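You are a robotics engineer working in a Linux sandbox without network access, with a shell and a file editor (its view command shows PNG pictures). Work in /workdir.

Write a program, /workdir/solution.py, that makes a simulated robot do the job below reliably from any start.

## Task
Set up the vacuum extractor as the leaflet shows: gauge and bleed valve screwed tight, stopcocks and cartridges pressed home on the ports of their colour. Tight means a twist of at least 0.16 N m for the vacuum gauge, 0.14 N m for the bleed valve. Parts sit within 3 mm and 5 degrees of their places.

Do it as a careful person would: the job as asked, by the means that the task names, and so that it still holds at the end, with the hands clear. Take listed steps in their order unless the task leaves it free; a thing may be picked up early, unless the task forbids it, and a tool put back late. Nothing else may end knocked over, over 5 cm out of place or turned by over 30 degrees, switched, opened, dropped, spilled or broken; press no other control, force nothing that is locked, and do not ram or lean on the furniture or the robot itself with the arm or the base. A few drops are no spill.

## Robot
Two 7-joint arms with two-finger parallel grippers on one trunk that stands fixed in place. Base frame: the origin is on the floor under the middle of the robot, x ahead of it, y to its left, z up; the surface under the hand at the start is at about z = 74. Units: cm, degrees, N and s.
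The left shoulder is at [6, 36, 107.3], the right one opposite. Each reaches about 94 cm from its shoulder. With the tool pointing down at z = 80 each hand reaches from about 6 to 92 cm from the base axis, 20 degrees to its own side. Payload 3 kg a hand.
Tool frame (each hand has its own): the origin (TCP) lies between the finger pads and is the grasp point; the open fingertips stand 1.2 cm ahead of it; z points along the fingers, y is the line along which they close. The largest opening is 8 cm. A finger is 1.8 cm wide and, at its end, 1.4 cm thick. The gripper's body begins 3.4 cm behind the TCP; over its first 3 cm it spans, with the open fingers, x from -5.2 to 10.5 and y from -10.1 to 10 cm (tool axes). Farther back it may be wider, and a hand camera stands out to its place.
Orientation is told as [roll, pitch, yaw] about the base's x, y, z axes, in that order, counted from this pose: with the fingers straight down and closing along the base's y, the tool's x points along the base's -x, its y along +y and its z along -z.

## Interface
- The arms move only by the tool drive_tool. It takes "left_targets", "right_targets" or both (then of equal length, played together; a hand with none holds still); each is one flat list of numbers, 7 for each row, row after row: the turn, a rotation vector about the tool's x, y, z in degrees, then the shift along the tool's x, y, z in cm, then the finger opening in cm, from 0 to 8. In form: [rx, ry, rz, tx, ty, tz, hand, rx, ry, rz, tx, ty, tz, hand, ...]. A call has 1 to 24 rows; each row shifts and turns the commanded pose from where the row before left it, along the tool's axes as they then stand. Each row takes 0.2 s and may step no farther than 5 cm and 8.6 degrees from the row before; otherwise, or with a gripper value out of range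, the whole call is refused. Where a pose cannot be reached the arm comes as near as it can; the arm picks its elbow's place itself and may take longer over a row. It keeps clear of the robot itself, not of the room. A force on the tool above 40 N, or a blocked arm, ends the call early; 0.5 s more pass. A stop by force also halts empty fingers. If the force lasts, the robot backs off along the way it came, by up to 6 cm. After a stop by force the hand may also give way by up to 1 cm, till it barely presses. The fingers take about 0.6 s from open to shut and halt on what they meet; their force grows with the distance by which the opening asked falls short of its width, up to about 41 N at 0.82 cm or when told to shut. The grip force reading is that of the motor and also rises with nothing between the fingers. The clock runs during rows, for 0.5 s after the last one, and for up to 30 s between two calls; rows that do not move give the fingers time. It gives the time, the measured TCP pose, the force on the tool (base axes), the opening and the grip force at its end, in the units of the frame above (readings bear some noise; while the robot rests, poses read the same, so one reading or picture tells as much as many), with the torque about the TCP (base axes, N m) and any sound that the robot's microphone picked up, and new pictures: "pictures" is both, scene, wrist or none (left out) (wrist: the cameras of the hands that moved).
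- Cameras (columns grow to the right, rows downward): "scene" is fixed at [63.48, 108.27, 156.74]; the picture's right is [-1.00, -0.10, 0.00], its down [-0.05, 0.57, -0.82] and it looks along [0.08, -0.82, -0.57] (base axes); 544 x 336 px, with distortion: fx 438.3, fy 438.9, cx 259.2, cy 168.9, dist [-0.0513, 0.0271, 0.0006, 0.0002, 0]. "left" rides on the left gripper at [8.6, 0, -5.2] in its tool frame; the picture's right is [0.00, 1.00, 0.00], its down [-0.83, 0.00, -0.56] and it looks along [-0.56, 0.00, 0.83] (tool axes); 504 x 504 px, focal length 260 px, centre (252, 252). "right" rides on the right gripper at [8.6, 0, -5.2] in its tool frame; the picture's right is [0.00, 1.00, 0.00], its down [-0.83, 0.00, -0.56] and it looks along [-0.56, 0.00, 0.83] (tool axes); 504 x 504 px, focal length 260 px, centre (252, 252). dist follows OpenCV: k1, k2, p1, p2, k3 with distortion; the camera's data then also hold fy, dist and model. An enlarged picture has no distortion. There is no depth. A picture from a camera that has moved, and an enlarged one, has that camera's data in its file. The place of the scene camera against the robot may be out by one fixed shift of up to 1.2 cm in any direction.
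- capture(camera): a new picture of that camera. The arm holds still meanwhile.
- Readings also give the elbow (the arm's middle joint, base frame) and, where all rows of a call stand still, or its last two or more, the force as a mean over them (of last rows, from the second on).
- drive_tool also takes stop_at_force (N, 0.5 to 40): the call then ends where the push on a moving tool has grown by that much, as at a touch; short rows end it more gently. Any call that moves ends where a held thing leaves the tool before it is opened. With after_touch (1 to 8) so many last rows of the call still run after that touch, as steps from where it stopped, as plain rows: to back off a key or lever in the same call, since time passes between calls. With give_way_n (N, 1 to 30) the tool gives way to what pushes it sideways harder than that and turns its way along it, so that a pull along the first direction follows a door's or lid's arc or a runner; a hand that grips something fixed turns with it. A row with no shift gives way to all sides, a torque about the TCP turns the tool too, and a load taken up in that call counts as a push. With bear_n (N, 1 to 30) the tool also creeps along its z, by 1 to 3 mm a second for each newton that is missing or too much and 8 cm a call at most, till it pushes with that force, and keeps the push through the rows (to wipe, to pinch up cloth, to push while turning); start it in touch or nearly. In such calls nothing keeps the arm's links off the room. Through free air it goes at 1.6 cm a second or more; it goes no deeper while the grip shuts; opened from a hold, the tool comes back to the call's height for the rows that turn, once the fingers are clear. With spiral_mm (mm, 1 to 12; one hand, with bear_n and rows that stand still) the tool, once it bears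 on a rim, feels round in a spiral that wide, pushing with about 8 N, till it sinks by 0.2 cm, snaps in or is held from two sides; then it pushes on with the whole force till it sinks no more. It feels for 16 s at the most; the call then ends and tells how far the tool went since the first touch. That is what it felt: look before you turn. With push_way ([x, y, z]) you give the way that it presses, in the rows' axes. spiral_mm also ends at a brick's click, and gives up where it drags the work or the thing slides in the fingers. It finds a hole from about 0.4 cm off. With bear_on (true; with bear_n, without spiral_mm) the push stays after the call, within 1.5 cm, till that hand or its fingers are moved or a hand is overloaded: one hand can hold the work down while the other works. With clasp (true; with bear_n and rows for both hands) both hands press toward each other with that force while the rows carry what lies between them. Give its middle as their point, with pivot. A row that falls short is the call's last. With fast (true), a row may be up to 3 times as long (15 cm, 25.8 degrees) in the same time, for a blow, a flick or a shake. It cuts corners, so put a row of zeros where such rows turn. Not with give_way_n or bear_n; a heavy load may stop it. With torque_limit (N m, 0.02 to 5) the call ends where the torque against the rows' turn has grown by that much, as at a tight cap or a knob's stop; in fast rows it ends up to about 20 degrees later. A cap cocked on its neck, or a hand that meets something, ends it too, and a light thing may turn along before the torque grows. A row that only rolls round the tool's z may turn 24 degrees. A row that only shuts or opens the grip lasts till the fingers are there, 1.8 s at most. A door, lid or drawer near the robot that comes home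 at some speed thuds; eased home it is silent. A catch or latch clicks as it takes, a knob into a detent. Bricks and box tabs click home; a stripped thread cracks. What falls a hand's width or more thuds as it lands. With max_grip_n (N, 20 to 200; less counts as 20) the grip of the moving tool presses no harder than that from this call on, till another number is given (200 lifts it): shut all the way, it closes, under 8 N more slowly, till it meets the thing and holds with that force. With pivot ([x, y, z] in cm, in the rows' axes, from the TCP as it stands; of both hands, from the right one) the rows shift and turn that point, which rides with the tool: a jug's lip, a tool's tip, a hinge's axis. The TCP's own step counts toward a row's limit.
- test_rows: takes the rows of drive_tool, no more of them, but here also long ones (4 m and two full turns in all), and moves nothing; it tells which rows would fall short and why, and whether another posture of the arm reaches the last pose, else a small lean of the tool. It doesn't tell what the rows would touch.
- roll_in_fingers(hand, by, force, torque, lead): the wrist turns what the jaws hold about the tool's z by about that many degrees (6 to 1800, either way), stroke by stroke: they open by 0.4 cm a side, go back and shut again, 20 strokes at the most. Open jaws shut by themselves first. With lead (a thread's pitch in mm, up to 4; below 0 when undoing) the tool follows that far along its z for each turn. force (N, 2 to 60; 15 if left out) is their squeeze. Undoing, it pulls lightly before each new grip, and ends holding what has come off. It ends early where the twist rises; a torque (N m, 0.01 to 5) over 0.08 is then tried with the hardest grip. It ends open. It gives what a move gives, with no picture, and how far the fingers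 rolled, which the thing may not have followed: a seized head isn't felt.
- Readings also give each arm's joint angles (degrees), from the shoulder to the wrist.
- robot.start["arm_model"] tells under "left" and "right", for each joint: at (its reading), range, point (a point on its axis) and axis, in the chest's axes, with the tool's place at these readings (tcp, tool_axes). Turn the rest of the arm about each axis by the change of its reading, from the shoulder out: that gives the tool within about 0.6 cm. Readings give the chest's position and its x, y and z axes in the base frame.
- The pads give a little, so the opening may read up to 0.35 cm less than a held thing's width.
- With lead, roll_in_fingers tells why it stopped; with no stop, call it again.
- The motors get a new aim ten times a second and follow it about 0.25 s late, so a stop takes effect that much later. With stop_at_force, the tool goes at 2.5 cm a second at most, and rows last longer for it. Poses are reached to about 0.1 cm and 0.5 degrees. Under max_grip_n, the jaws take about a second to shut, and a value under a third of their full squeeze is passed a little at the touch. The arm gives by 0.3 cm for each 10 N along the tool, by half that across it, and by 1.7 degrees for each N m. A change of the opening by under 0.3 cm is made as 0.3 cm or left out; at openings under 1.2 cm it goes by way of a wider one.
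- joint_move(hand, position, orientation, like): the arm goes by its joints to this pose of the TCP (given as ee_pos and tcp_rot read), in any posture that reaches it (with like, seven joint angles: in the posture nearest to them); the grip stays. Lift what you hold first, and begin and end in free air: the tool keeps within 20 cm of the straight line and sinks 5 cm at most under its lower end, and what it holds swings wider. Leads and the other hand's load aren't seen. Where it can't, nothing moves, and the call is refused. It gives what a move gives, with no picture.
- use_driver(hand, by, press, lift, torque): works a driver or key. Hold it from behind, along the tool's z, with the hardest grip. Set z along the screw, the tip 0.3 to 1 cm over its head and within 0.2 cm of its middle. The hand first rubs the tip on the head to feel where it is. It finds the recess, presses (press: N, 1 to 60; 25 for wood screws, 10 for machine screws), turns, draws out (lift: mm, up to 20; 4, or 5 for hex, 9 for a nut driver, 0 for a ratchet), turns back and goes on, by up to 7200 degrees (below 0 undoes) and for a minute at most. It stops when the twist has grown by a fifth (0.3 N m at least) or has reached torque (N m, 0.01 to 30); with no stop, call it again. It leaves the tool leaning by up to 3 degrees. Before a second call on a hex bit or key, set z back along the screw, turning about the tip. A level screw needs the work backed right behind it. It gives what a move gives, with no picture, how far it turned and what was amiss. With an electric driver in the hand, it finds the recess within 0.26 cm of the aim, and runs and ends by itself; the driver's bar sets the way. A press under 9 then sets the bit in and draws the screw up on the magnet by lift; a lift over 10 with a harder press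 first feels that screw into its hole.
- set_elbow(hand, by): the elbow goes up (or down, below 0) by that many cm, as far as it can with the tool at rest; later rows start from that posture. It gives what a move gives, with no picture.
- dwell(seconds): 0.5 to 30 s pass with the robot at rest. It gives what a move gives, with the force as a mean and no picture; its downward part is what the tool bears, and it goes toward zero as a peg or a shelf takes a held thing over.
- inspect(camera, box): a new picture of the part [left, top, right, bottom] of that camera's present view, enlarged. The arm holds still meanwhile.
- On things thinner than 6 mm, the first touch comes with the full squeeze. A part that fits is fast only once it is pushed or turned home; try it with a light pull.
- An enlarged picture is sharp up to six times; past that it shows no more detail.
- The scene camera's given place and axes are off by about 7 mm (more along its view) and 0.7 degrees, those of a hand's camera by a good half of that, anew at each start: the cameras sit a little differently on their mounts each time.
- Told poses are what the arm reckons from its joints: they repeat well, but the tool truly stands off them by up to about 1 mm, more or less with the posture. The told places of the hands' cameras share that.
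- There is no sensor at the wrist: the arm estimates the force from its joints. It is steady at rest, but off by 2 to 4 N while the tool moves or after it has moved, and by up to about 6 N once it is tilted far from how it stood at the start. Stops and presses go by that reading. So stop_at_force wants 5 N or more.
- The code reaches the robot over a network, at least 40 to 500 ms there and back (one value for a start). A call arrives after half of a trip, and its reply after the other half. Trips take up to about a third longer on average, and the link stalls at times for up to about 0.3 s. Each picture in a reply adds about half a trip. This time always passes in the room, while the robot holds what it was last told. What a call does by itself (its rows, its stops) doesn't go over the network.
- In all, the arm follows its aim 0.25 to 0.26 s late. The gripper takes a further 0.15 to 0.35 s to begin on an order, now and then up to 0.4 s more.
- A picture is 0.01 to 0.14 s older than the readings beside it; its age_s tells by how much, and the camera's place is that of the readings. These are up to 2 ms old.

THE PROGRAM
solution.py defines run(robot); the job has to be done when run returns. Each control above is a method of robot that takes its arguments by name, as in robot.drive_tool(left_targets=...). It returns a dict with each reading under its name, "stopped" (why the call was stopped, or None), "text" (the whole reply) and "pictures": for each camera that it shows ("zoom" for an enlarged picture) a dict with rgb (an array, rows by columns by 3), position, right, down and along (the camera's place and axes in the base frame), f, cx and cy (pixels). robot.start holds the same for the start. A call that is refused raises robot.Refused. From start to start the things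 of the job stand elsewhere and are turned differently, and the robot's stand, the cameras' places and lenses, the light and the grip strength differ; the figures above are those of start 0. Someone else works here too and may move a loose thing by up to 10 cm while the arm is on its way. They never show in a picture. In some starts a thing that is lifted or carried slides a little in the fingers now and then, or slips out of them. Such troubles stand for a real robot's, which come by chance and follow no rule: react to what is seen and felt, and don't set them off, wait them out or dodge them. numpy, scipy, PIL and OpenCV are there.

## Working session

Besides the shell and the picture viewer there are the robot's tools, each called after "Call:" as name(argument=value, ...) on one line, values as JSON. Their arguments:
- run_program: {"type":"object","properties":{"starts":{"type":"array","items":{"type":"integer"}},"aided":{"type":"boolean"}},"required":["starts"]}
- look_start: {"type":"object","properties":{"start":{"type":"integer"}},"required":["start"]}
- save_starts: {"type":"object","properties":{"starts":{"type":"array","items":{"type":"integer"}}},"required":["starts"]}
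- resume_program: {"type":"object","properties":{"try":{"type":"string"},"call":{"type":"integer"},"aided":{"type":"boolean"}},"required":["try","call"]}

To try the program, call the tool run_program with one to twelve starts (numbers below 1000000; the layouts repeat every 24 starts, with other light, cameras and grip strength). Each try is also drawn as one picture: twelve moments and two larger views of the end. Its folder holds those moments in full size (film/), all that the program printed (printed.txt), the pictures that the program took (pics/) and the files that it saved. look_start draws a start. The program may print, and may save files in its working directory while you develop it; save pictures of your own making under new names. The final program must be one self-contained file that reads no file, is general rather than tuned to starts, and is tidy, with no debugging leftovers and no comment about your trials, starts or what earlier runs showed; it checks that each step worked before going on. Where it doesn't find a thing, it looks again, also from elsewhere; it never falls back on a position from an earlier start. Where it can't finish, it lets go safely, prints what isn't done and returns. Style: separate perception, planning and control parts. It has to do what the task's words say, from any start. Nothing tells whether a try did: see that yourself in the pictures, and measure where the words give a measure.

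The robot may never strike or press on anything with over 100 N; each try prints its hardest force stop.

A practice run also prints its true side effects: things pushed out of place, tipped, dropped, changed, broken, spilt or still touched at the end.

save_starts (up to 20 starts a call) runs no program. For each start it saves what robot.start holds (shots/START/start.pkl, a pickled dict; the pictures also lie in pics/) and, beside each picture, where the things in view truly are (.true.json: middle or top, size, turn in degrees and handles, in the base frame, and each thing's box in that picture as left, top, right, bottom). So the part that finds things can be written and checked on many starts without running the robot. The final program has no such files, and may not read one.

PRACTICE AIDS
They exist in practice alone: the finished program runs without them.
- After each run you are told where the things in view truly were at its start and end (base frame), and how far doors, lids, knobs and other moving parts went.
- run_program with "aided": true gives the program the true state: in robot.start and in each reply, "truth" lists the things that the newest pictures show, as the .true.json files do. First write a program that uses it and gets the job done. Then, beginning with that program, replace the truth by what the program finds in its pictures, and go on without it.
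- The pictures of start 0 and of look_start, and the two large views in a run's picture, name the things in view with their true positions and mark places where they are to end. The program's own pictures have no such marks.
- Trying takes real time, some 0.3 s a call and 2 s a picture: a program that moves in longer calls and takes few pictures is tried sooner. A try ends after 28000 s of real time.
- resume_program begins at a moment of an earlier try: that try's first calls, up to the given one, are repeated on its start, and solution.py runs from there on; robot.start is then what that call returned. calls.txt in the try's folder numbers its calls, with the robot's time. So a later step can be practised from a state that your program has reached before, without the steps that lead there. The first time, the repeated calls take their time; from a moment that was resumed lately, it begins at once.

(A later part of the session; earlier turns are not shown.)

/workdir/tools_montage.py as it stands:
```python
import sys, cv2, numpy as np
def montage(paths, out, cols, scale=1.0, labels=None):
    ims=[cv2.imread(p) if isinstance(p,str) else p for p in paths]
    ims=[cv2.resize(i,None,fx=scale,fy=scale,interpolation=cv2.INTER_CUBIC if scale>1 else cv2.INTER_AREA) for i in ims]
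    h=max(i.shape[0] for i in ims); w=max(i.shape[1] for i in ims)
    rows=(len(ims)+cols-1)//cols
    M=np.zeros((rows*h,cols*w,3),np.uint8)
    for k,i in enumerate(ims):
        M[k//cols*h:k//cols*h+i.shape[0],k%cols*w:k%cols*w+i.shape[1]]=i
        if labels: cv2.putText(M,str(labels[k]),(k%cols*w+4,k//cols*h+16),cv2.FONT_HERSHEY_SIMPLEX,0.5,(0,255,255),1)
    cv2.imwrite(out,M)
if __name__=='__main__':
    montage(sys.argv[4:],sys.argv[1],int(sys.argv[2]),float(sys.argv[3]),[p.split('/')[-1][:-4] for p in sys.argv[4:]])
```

View /workdir/tmp/m.png

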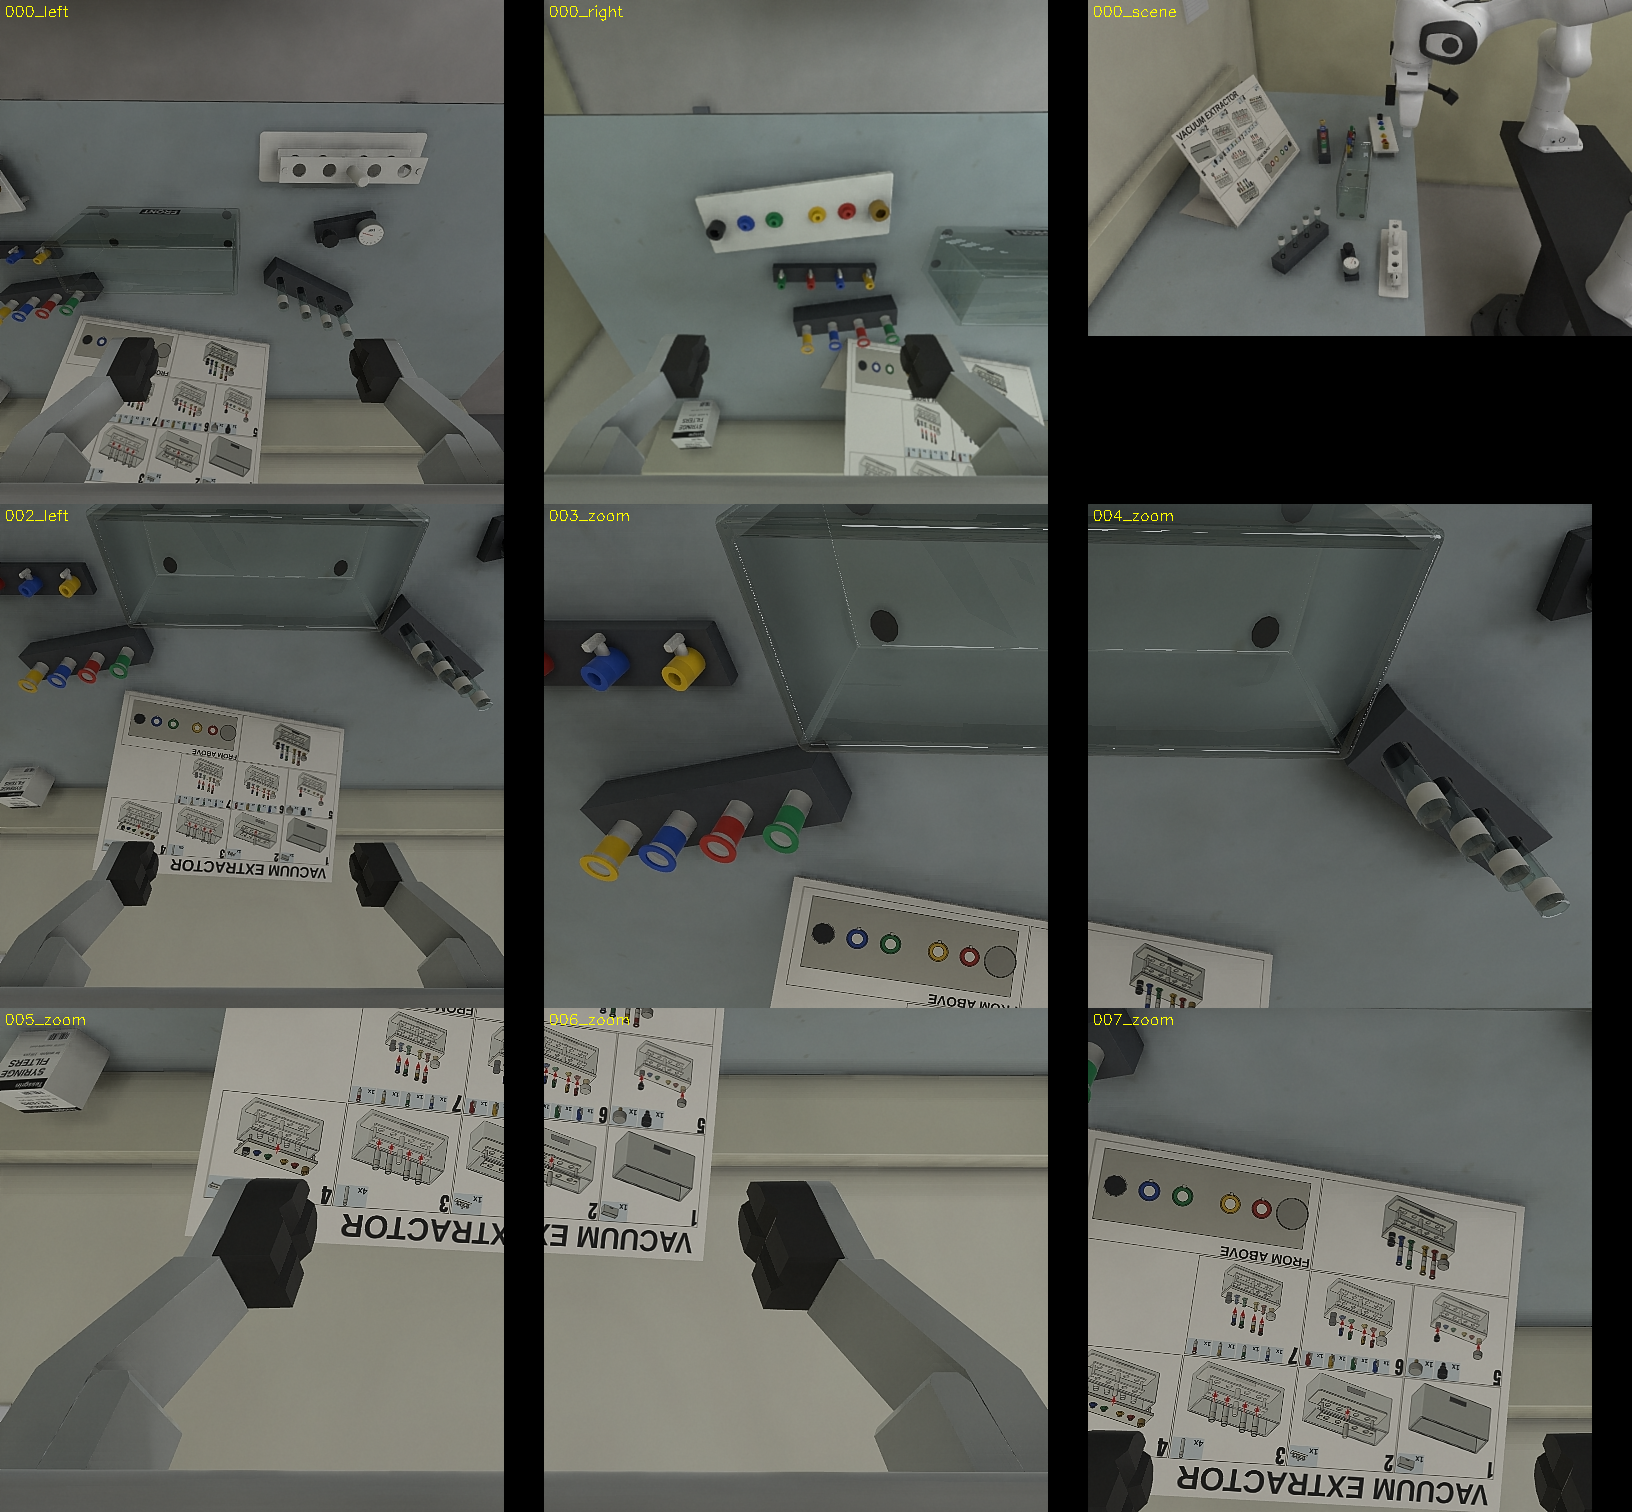

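View /workdir/runs/003_start0/film.png

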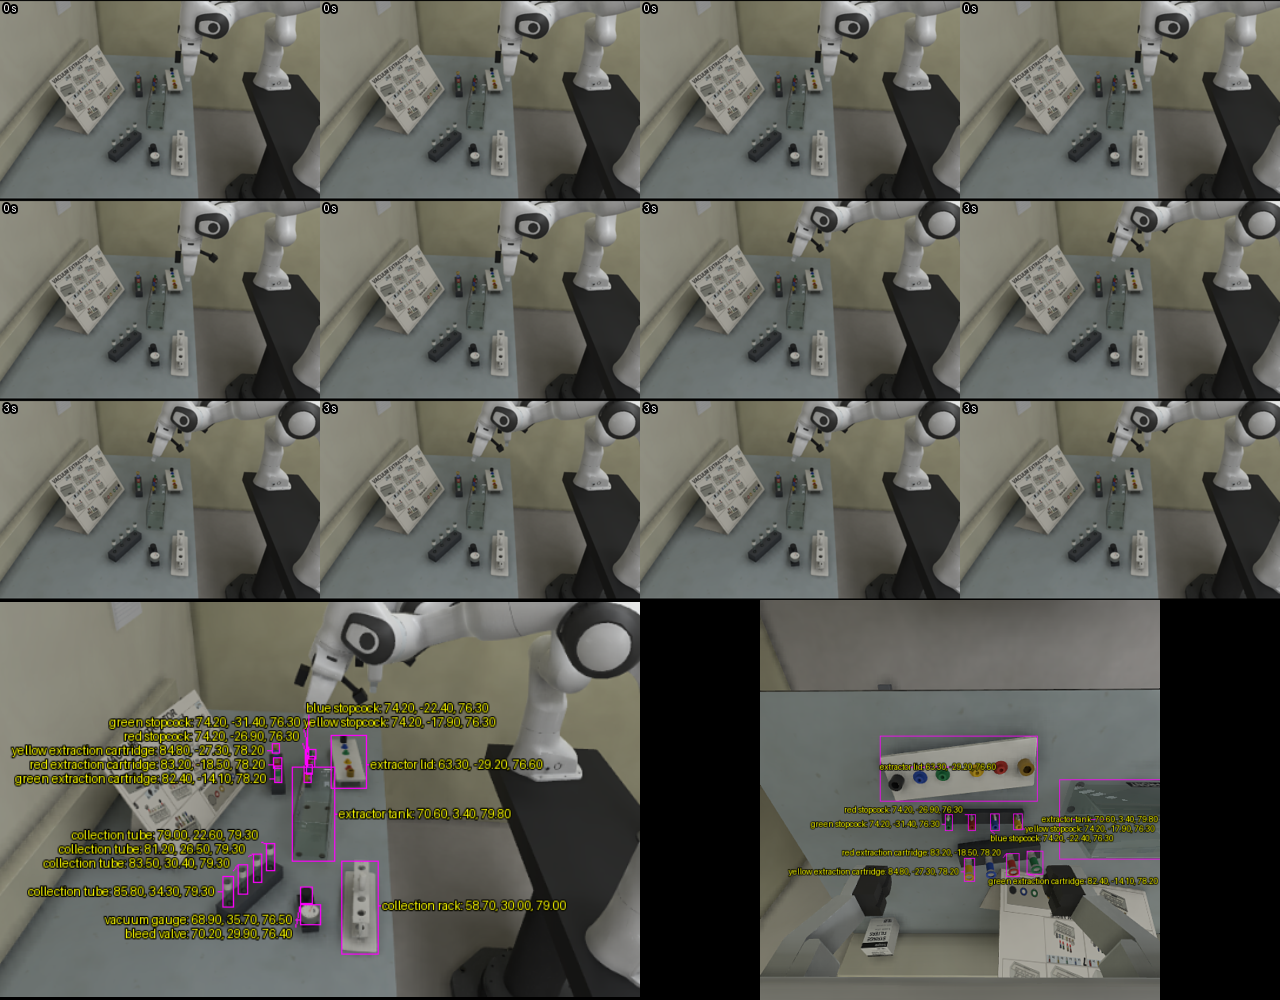

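```bash
cd /workdir; cat > solution.py <<'E'
import numpy as np, cv2
def run(robot):
    r=robot.joint_move(hand='left',position=[72,3,108],orientation=[0,-20,0])
    for b in ([272,300,342,370],[222,296,292,366],[165,290,235,360],[105,285,175,355],[278,255,348,325],[225,250,295,320],[170,240,240,310],[255,205,335,285],[118,170,248,300]):
        r=robot.inspect(camera='left',box=b)
E
```

```text
(no output)
```

Call:
run_program(starts=[0], aided=true)

```text
start 0: the program ran to its end; ended at 4 s after 10 calls; force stops 0; side effects: none; picture: runs/004_start0/film.png
truly, at the start (base frame, cm): extractor tank middle [70.6, 3.4, 79.8], turned -91.0 degrees; collection rack middle [58.7, 30.0, 79.0], turned -90.0 degrees; collection tube middle [85.8, 34.3, 79.3], turned -120.0 degrees; collection tube middle [83.5, 30.4, 79.3], turned -120.0 degrees; collection tube middle [81.2, 26.5, 79.3], turned -120.0 degrees; collection tube middle [79.0, 22.6, 79.3], turned -120.0 degrees; extractor lid middle [63.3, -29.2, 76.6], turned -83.0 degrees; vacuum gauge middle [68.9, 35.7, 76.5], turned -78.0 degrees; bleed valve middle [70.2, 29.9, 76.4], turned -78.0 degrees; red stopcock middle [74.2, -26.9, 76.3], turned -90.0 degrees; yellow stopcock middle [74.2, -17.9, 76.3], turned -90.0 degrees; green stopcock middle [74.2, -31.4, 76.3], turned -90.0 degrees; blue stopcock middle [74.2, -22.4, 76.3], turned -90.0 degrees; red extraction cartridge middle [83.2, -18.5, 78.2], turned -80.0 degrees; yellow extraction cartridge middle [84.8, -27.3, 78.2], turned -80.0 degrees; green extraction cartridge middle [82.4, -14.1, 78.2], turned -80.0 degrees
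truly, at the end (base frame, cm): extractor tank middle [70.6, 3.4, 79.8], turned -91.0 degrees; collection rack middle [58.7, 30.0, 79.0], turned -90.0 degrees; collection tube middle [85.8, 34.3, 79.3], turned -120.0 degrees; collection tube middle [83.5, 30.4, 79.3], turned -120.0 degrees; collection tube middle [81.2, 26.5, 79.3], turned -120.0 degrees; collection tube middle [79.0, 22.6, 79.3], turned -120.0 degrees; extractor lid middle [63.3, -29.2, 76.6], turned -83.0 degrees; vacuum gauge middle [68.9, 35.7, 76.5], turned -78.0 degrees; bleed valve middle [70.2, 29.9, 76.4], turned -78.0 degrees; red stopcock middle [74.2, -26.9, 76.3], turned -90.0 degrees; yellow stopcock middle [74.2, -17.9, 76.3], turned -90.0 degrees; green stopcock middle [74.2, -31.4, 76.3], turned -90.0 degrees; blue stopcock middle [74.2, -22.4, 76.3], turned -90.0 degrees; red extraction cartridge middle [83.2, -18.5, 78.2], turned -80.0 degrees; yellow extraction cartridge middle [84.8, -27.3, 78.2], turned -80.0 degrees; green extraction cartridge middle [82.4, -14.1, 78.2], turned -80.0 degrees
```

```bash
cd /workdir; d=$(ls -d runs/* | tail -1); python3 - <<E
import glob,cv2,sys
from tools_montage import montage
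ims=[cv2.convertScaleAbs(cv2.imread(p)[::-1,::-1],alpha=1.5) for p in sorted(glob.glob('$d/pics/*zoom.png'))]
montage(ims,'tmp/m.png',3)
E
```

```text
(no output)
```

View /workdir/tmp/m.png

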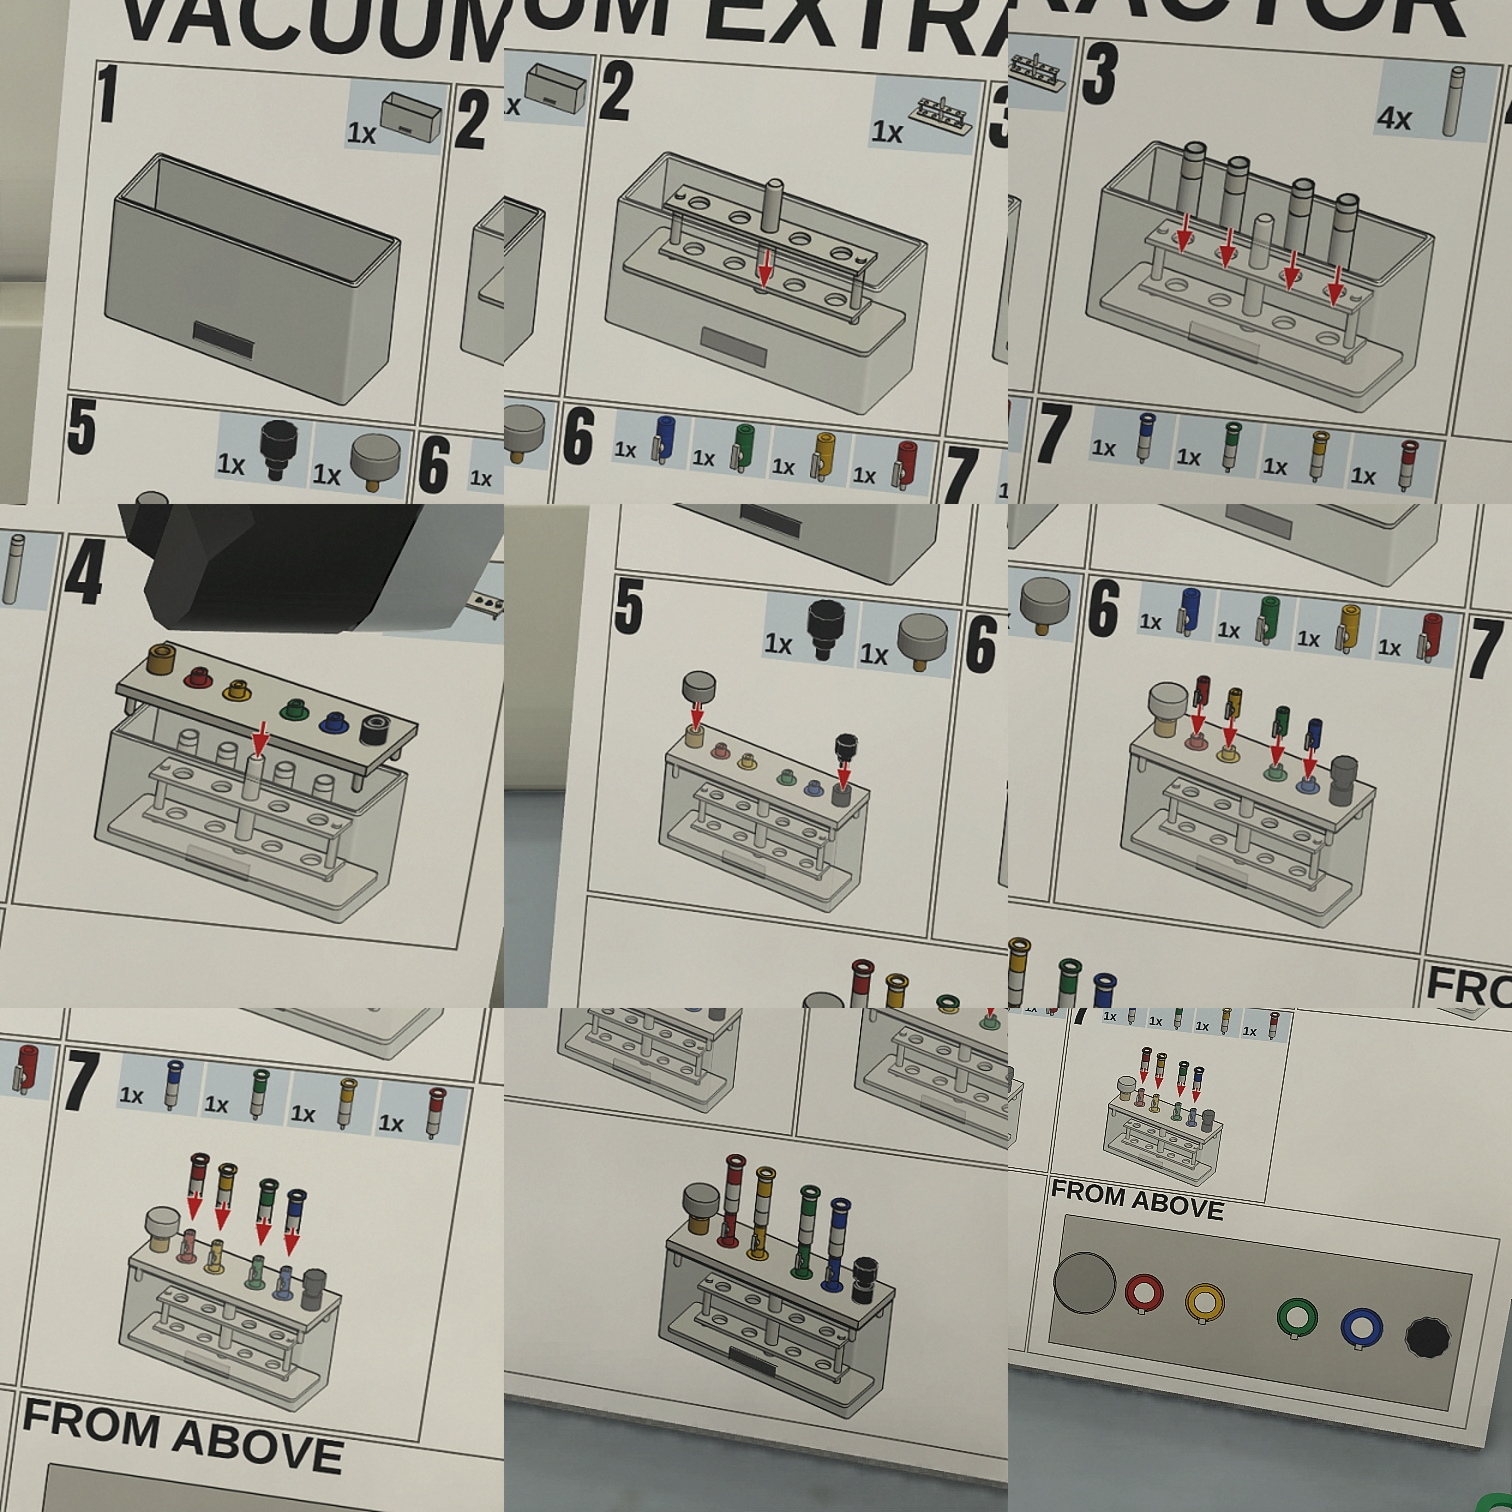

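```bash
cd /workdir
cat > lib0.py <<'E'
import numpy as np, cv2, pickle
from scipy.spatial.transform import Rotation as Rot
R0=np.diag([-1.,1.,-1.])
def rpy(a): return Rot.from_euler('xyz',a,degrees=True).as_matrix()@R0
def to_rpy(R): return Rot.from_matrix(R@R0).as_euler('xyz',degrees=True)
CAM=np.array([8.6,0,-5.2])
class Bot:
    def __init__(s,robot):
        s.r=robot; s.last=dict(robot.start); s.open={h:robot.start[h+'_opening'] for h in('left','right')}; s.log=[]
    def upd(s,r): s.last.update(r); return r
    def pose(s,h): return np.array(s.last[h+'_ee_pos']),rpy(s.last[h+'_tcp_rot'])
    def say(s,h,tag=''):
        l=s.last; print(tag,'t',l['time'],l[h+'_ee_pos'],l[h+'_tcp_rot'],'F',l[h+'_ft_force'],'T',l[h+'_wrist_torque'],'o',l[h+'_opening'],l[h+'_finger_force'],l['stopped'])
    def go(s,h,p=None,R=None,o=None,step=3.0,**kw):
        p0,Ra=s.pose(h); p=p0 if p is None else np.array(p,float); R=Ra if R is None else R
        if o is not None: s.open[h]=o
        rv=Rot.from_matrix(Ra.T@R).as_rotvec()
        n=int(max(1,np.ceil(np.linalg.norm(p-p0)/step),np.ceil(np.degrees(np.linalg.norm(rv))/8)))
        rows=[]
        for i in range(n):
            Ri=Ra@Rot.from_rotvec(rv*i/n).as_matrix()
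            rows.append(list(np.degrees(rv)/n)+list(Ri.T@(p-p0)/n)+[s.open[h]])
        for i in range(0,n,24):
            r=s.upd(s.r.drive_tool(**{h+'_targets':[float(x) for row in rows[i:i+24] for x in row]},**kw))
            if r['stopped']: break
        return r
    def grip(s,h,o,**kw):
        s.open[h]=o
        return s.upd(s.r.drive_tool(**{h+'_targets':[0,0,0,0,0,0,o]},**kw))
    def cam(s,h):
        p,R=s.pose(h)
        return p+R@CAM, np.array([R@[0,1,0],R@[-0.8279,0,-0.561],R@[-0.561,0,0.8279]])
    def shot(s,h,P=None,size=None,tag=''):
        if P is None: box=[0,0,504,504]
        else:
            c,A=s.cam(h); q=A@(np.array(P)-c); u=252+260*q[:2]/q[2]; w=min(252,max(42,260*size/2/q[2]))
            u=np.clip(u,w,504-w); box=[int(u[0]-w),int(u[1]-w),int(u[0]+w),int(u[1]+w)]
        r=s.r.inspect(camera=h,box=box) if P is not None else s.r.capture(camera=h)
        pic=dict(r['pictures']['zoom' if P is not None else h]); pic.update(tag=tag,hand=h,pose=s.pose(h),truth=r.get('truth'),opening=s.last[h+'_opening'])
        s.log.append(pic); return pic
    def save(s): pickle.dump(s.log,open('log.pkl','wb'))
def aim(P,yaw,pitch,dist):
    R=rpy([0,pitch,yaw]); al=R@[-0.561,0,0.8279]
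    return np.array(P)-al*dist-R@CAM,R
E
cat > body.py <<'E'
def run(robot):
    b=Bot(robot)
    T={t['name']:t for t in robot.start['truth']}
    lid=np.array(T['extractor lid']['centre']); rack=np.array(T['collection rack']['centre'])
    b.go('left',[50,40,105],rpy([0,0,0])); b.say('left')
    for yaw,pitch,d in [(0,34,30),(0,0,28),(70,0,28),(-70,0,28),(0,-30,30),(0,-50,32)]:
        p,R=aim(lid,yaw,pitch,d)
        b.go('right',p,R); print(p); b.say('right')
        b.shot('right',tag='lid')
        for k in (-8,0,8): b.shot('right',lid+np.array([-0.12,0.99,0])*k,10,tag='lid')
        if pitch<=-30:
            b.shot('right',[74.2,-20,76.3],9,tag='sc'); b.shot('right',[83,-16,78.3],11,tag='ca')
    b.go('right',[50,-40,105],rpy([0,0,0]))
    for yaw,pitch,d in [(0,34,32),(0,0,30),(70,0,30),(-70,0,30),(0,-30,32),(0,-54,32)]:
        p,R=aim(rack,yaw,pitch,d)
        b.go('left',p,R); print(p); b.say('left')
        b.shot('left',tag='rack')
        for k in (-6,6): b.shot('left',rack+np.array([0,1,0])*k,14,tag='rack')
        b.shot('left',[69.5,33,76.5],13,tag='gv')
    b.save()
E
cat lib0.py body.py > solution.py
```

```text
(no output)
```

Call:
run_program(starts=[0], aided=true)

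```text
start 0: the program ran to its end; ended at 43 s after 66 calls; force stops 0; side effects: none; picture: runs/005_start0/film.png
truly, at the start (base frame, cm): extractor tank middle [70.6, 3.4, 79.8], turned -91.0 degrees; collection rack middle [58.7, 30.0, 79.0], turned -90.0 degrees; collection tube middle [85.8, 34.3, 79.3], turned -120.0 degrees; collection tube middle [83.5, 30.4, 79.3], turned -120.0 degrees; collection tube middle [81.2, 26.5, 79.3], turned -120.0 degrees; collection tube middle [79.0, 22.6, 79.3], turned -120.0 degrees; extractor lid middle [63.3, -29.2, 76.6], turned -83.0 degrees; vacuum gauge middle [68.9, 35.7, 76.5], turned -78.0 degrees; bleed valve middle [70.2, 29.9, 76.4], turned -78.0 degrees; red stopcock middle [74.2, -26.9, 76.3], turned -90.0 degrees; yellow stopcock middle [74.2, -17.9, 76.3], turned -90.0 degrees; green stopcock middle [74.2, -31.4, 76.3], turned -90.0 degrees; blue stopcock middle [74.2, -22.4, 76.3], turned -90.0 degrees; red extraction cartridge middle [83.2, -18.5, 78.2], turned -80.0 degrees; yellow extraction cartridge middle [84.8, -27.3, 78.2], turned -80.0 degrees; green extraction cartridge middle [82.4, -14.1, 78.2], turned -80.0 degrees
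truly, at the end (base frame, cm): extractor tank middle [70.6, 3.4, 79.8], turned -91.0 degrees; collection rack middle [58.7, 30.0, 79.0], turned -90.0 degrees; collection tube middle [85.8, 34.3, 79.3], turned -120.0 degrees; collection tube middle [83.5, 30.4, 79.3], turned -120.0 degrees; collection tube middle [81.2, 26.5, 79.3], turned -120.0 degrees; collection tube middle [79.0, 22.6, 79.3], turned -120.0 degrees; extractor lid middle [63.3, -29.2, 76.6], turned -83.0 degrees; vacuum gauge middle [68.9, 35.7, 76.5], turned -78.0 degrees; bleed valve middle [70.2, 29.9, 76.4], turned -78.0 degrees; red stopcock middle [74.2, -26.9, 76.3], turned -90.0 degrees; yellow stopcock middle [74.2, -17.9, 76.3], turned -90.0 degrees; green stopcock middle [74.2, -31.4, 76.3], turned -90.0 degrees; blue stopcock middle [74.2, -22.4, 76.3], turned -90.0 degrees; red extraction cartridge middle [83.2, -18.5, 78.2], turned -80.0 degrees; yellow extraction cartridge middle [84.8, -27.3, 78.2], turned -80.0 degrees; green extraction cartridge middle [82.4, -14.1, 78.2], turned -80.0 degrees
 t 2.2 [50.01, 40.03, 104.97] [-0.1, -0.1, 0.0] F [-1.1, -0.2, 0.8] T [0.15, -0.27, -0.26] o 8.0 0.0 None
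[ 67.45789182 -29.2         97.48196841]
 t 3.8 [67.48, -29.18, 97.64] [0.1, 33.9, 0.2] F [-1.1, 1.7, 0.4] T [0.08, -0.31, 0.03] o 8.0 0.1 None
[ 56.192  -29.2     94.5812]
 t 6.0 [56.13, -29.2, 94.48] [0.0, 0.1, 0.0] F [-1.2, 0.6, 1.2] T [0.11, -0.2, -0.01] o 8.0 0.0 None
[ 60.86892082 -35.87933515  94.5812    ]
 t 9.0 [60.87, -35.8, 94.55] [0.0, 0.2, 70.2] F [-2.0, 2.6, 0.6] T [-0.23, -0.29, -0.02] o 8.0 0.0 None
[ 60.86892082 -22.52066485  94.5812    ]
 t 13.8 [60.94, -22.61, 94.58] [-0.1, 0.1, -70.4] F [-1.5, -0.6, -0.5] T [0.15, -0.26, -0.03] o 8.0 0.0 None
[ 46.35411093 -29.2         89.49114085]
 t 19.2 [46.39, -29.18, 89.42] [-0.1, -30.3, 0.5] F [0.6, 0.8, 2.0] T [-0.09, 0.01, 0.06] o 8.0 0.1 None
[ 40.97741916 -29.2         83.12270038]
 t 21.6 [40.98, -29.22, 83.15] [0.2, -50.1, -0.7] F [-0.9, 0.4, 1.2] T [-0.17, -0.01, 0.08] o 8.0 0.1 None
[ 62.85362328  30.         101.88210326]
 t 27.0 [62.84, 29.99, 101.83] [0.2, 34.1, 0.1] F [0.5, -1.8, -0.1] T [0.48, -0.03, -0.08] o 8.0 0.1 None
[50.47  30.    98.637]
 t 29.2 [50.51, 30.0, 98.68] [-0.1, -0.1, 0.2] F [0.6, 0.0, -0.3] T [0.27, 0.05, -0.07] o 8.0 0.0 None
[55.88517422 22.26632973 98.637     ]
 t 32.2 [55.92, 22.24, 98.56] [0.2, 0.0, 69.8] F [0.0, 1.1, -1.1] T [-0.01, 0.03, -0.17] o 8.0 0.1 None
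[55.88517422 37.73367027 98.637     ]
 t 37.1 [55.8, 37.75, 98.6] [0.3, -0.1, -70.3] F [0.2, -0.5, -1.0] T [0.29, -0.3, -0.24] o 8.0 0.0 None
[39.95453042 30.         92.76410572]
 t 40.6 [39.91, 30.01, 92.82] [0.2, -29.8, 0.2] F [0.0, 0.8, -1.2] T [0.14, -0.06, 0.04] o 8.0 0.0 None
[35.97679526 30.         83.94966689]
 t 42.0 [39.91, 29.92, 92.62] [0.3, -30.2, 0.0] F [-0.7, 1.8, -2.4] T [0.01, -0.4, -0.2] o 8.0 0.1 None
```

```bash
cd /workdir; d=$(ls -d runs/* | tail -1); ls $d; cat $d/printed.txt; python3 tools_montage.py tmp/m.png 6 0.6 $(ls $d/pics/*.png | grep -v 000_ | head -28)
```

```text
calls.txt
film
film.png
log.pkl
pics
printed.txt
solution.py
 t 2.2 [50.01, 40.03, 104.97] [-0.1, -0.1, 0.0] F [-1.1, -0.2, 0.8] T [0.15, -0.27, -0.26] o 8.0 0.0 None
[ 67.45789182 -29.2         97.48196841]
 t 3.8 [67.48, -29.18, 97.64] [0.1, 33.9, 0.2] F [-1.1, 1.7, 0.4] T [0.08, -0.31, 0.03] o 8.0 0.1 None
[ 56.192  -29.2     94.5812]
 t 6.0 [56.13, -29.2, 94.48] [0.0, 0.1, 0.0] F [-1.2, 0.6, 1.2] T [0.11, -0.2, -0.01] o 8.0 0.0 None
[ 60.86892082 -35.87933515  94.5812    ]
 t 9.0 [60.87, -35.8, 94.55] [0.0, 0.2, 70.2] F [-2.0, 2.6, 0.6] T [-0.23, -0.29, -0.02] o 8.0 0.0 None
[ 60.86892082 -22.52066485  94.5812    ]
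 t 13.8 [60.94, -22.61, 94.58] [-0.1, 0.1, -70.4] F [-1.5, -0.6, -0.5] T [0.15, -0.26, -0.03] o 8.0 0.0 None
[ 46.35411093 -29.2         89.49114085]
 t 19.2 [46.39, -29.18, 89.42] [-0.1, -30.3, 0.5] F [0.6, 0.8, 2.0] T [-0.09, 0.01, 0.06] o 8.0 0.1 None
[ 40.97741916 -29.2         83.12270038]
 t 21.6 [40.98, -29.22, 83.15] [0.2, -50.1, -0.7] F [-0.9, 0.4, 1.2] T [-0.17, -0.01, 0.08] o 8.0 0.1 None
[ 62.85362328  30.         101.88210326]
 t 27.0 [62.84, 29.99, 101.83] [0.2, 34.1, 0.1] F [0.5, -1.8, -0.1] T [0.48, -0.03, -0.08] o 8.0 0.1 None
[50.47  30.    98.637]
 t 29.2 [50.51, 30.0, 98.68] [-0.1, -0.1, 0.2] F [0.6, 0.0, -0.3] T [0.27, 0.05, -0.07] o 8.0 0.0 None
[55.88517422 22.26632973 98.637     ]
 t 32.2 [55.92, 22.24, 98.56] [0.2, 0.0, 69.8] F [0.0, 1.1, -1.1] T [-0.01, 0.03, -0.17] o 8.0 0.1 None
[55.88517422 37.73367027 98.637     ]
 t 37.1 [55.8, 37.75, 98.6] [0.3, -0.1, -70.3] F [0.2, -0.5, -1.0] T [0.29, -0.3, -0.24] o 8.0 0.0 None
[39.95453042 30.         92.76410572]
 t 40.6 [39.91, 30.01, 92.82] [0.2, -29.8, 0.2] F [0.0, 0.8, -1.2] T [0.14, -0.06, 0.04] o 8.0 0.0 None
[35.97679526 30.         83.94966689]
 t 42.0 [39.91, 29.92, 92.62] [0.3, -30.2, 0.0] F [-0.7, 1.8, -2.4] T [0.01, -0.4, -0.2] o 8.0 0.1 None
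```

View /workdir/tmp/m.png

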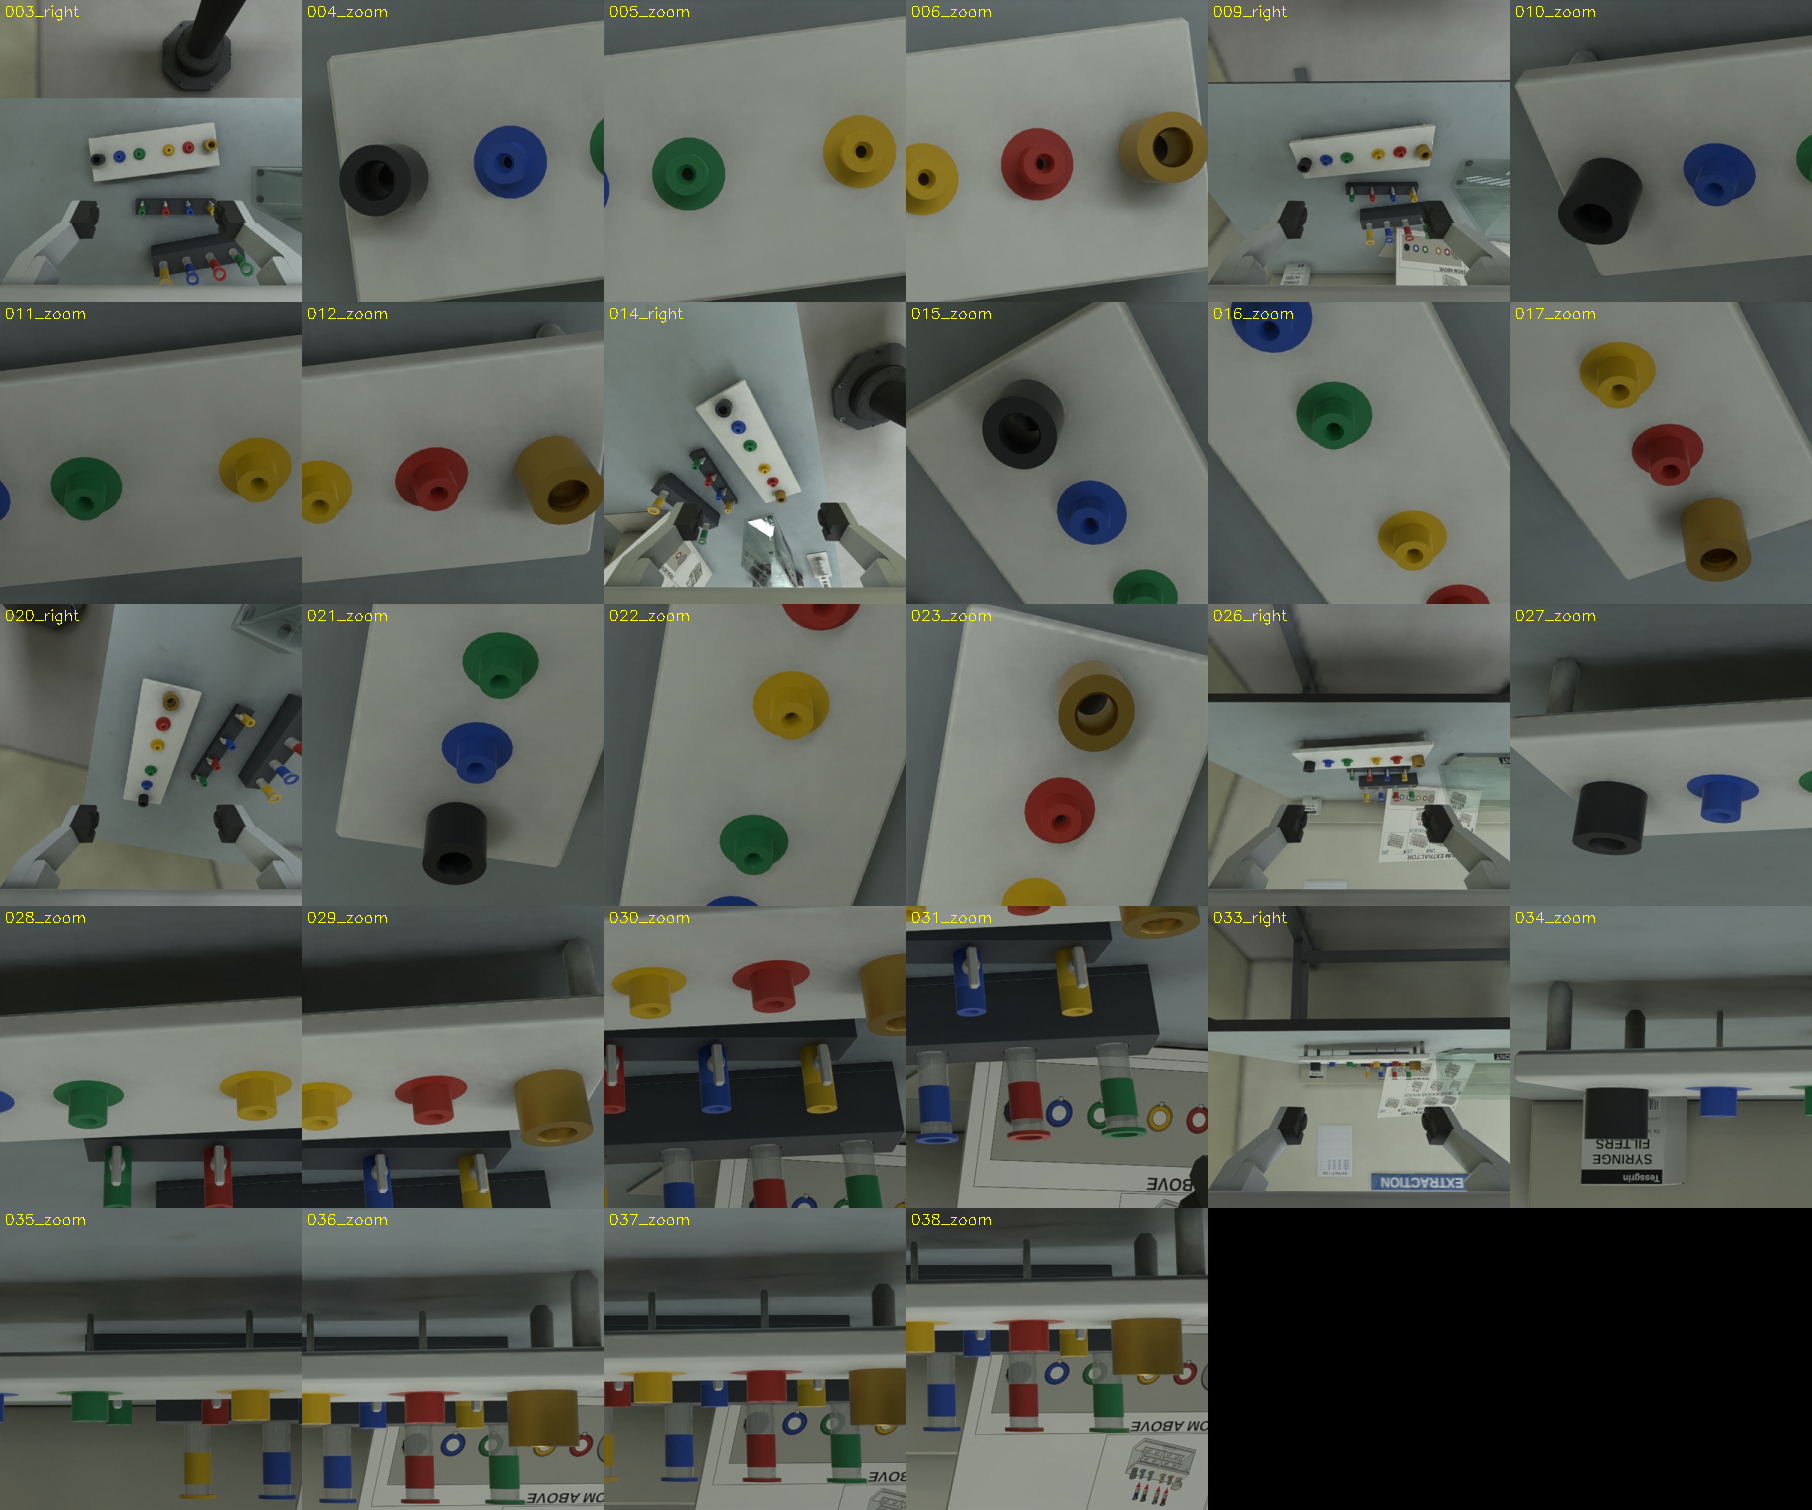

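```bash
cd /workdir; d=runs/005_start0; python3 tools_montage.py tmp/m.png 4 0.7 $(ls $d/pics/*.png | grep -v 000_ | tail -24 | head -20)
```

```text
(no output)
```

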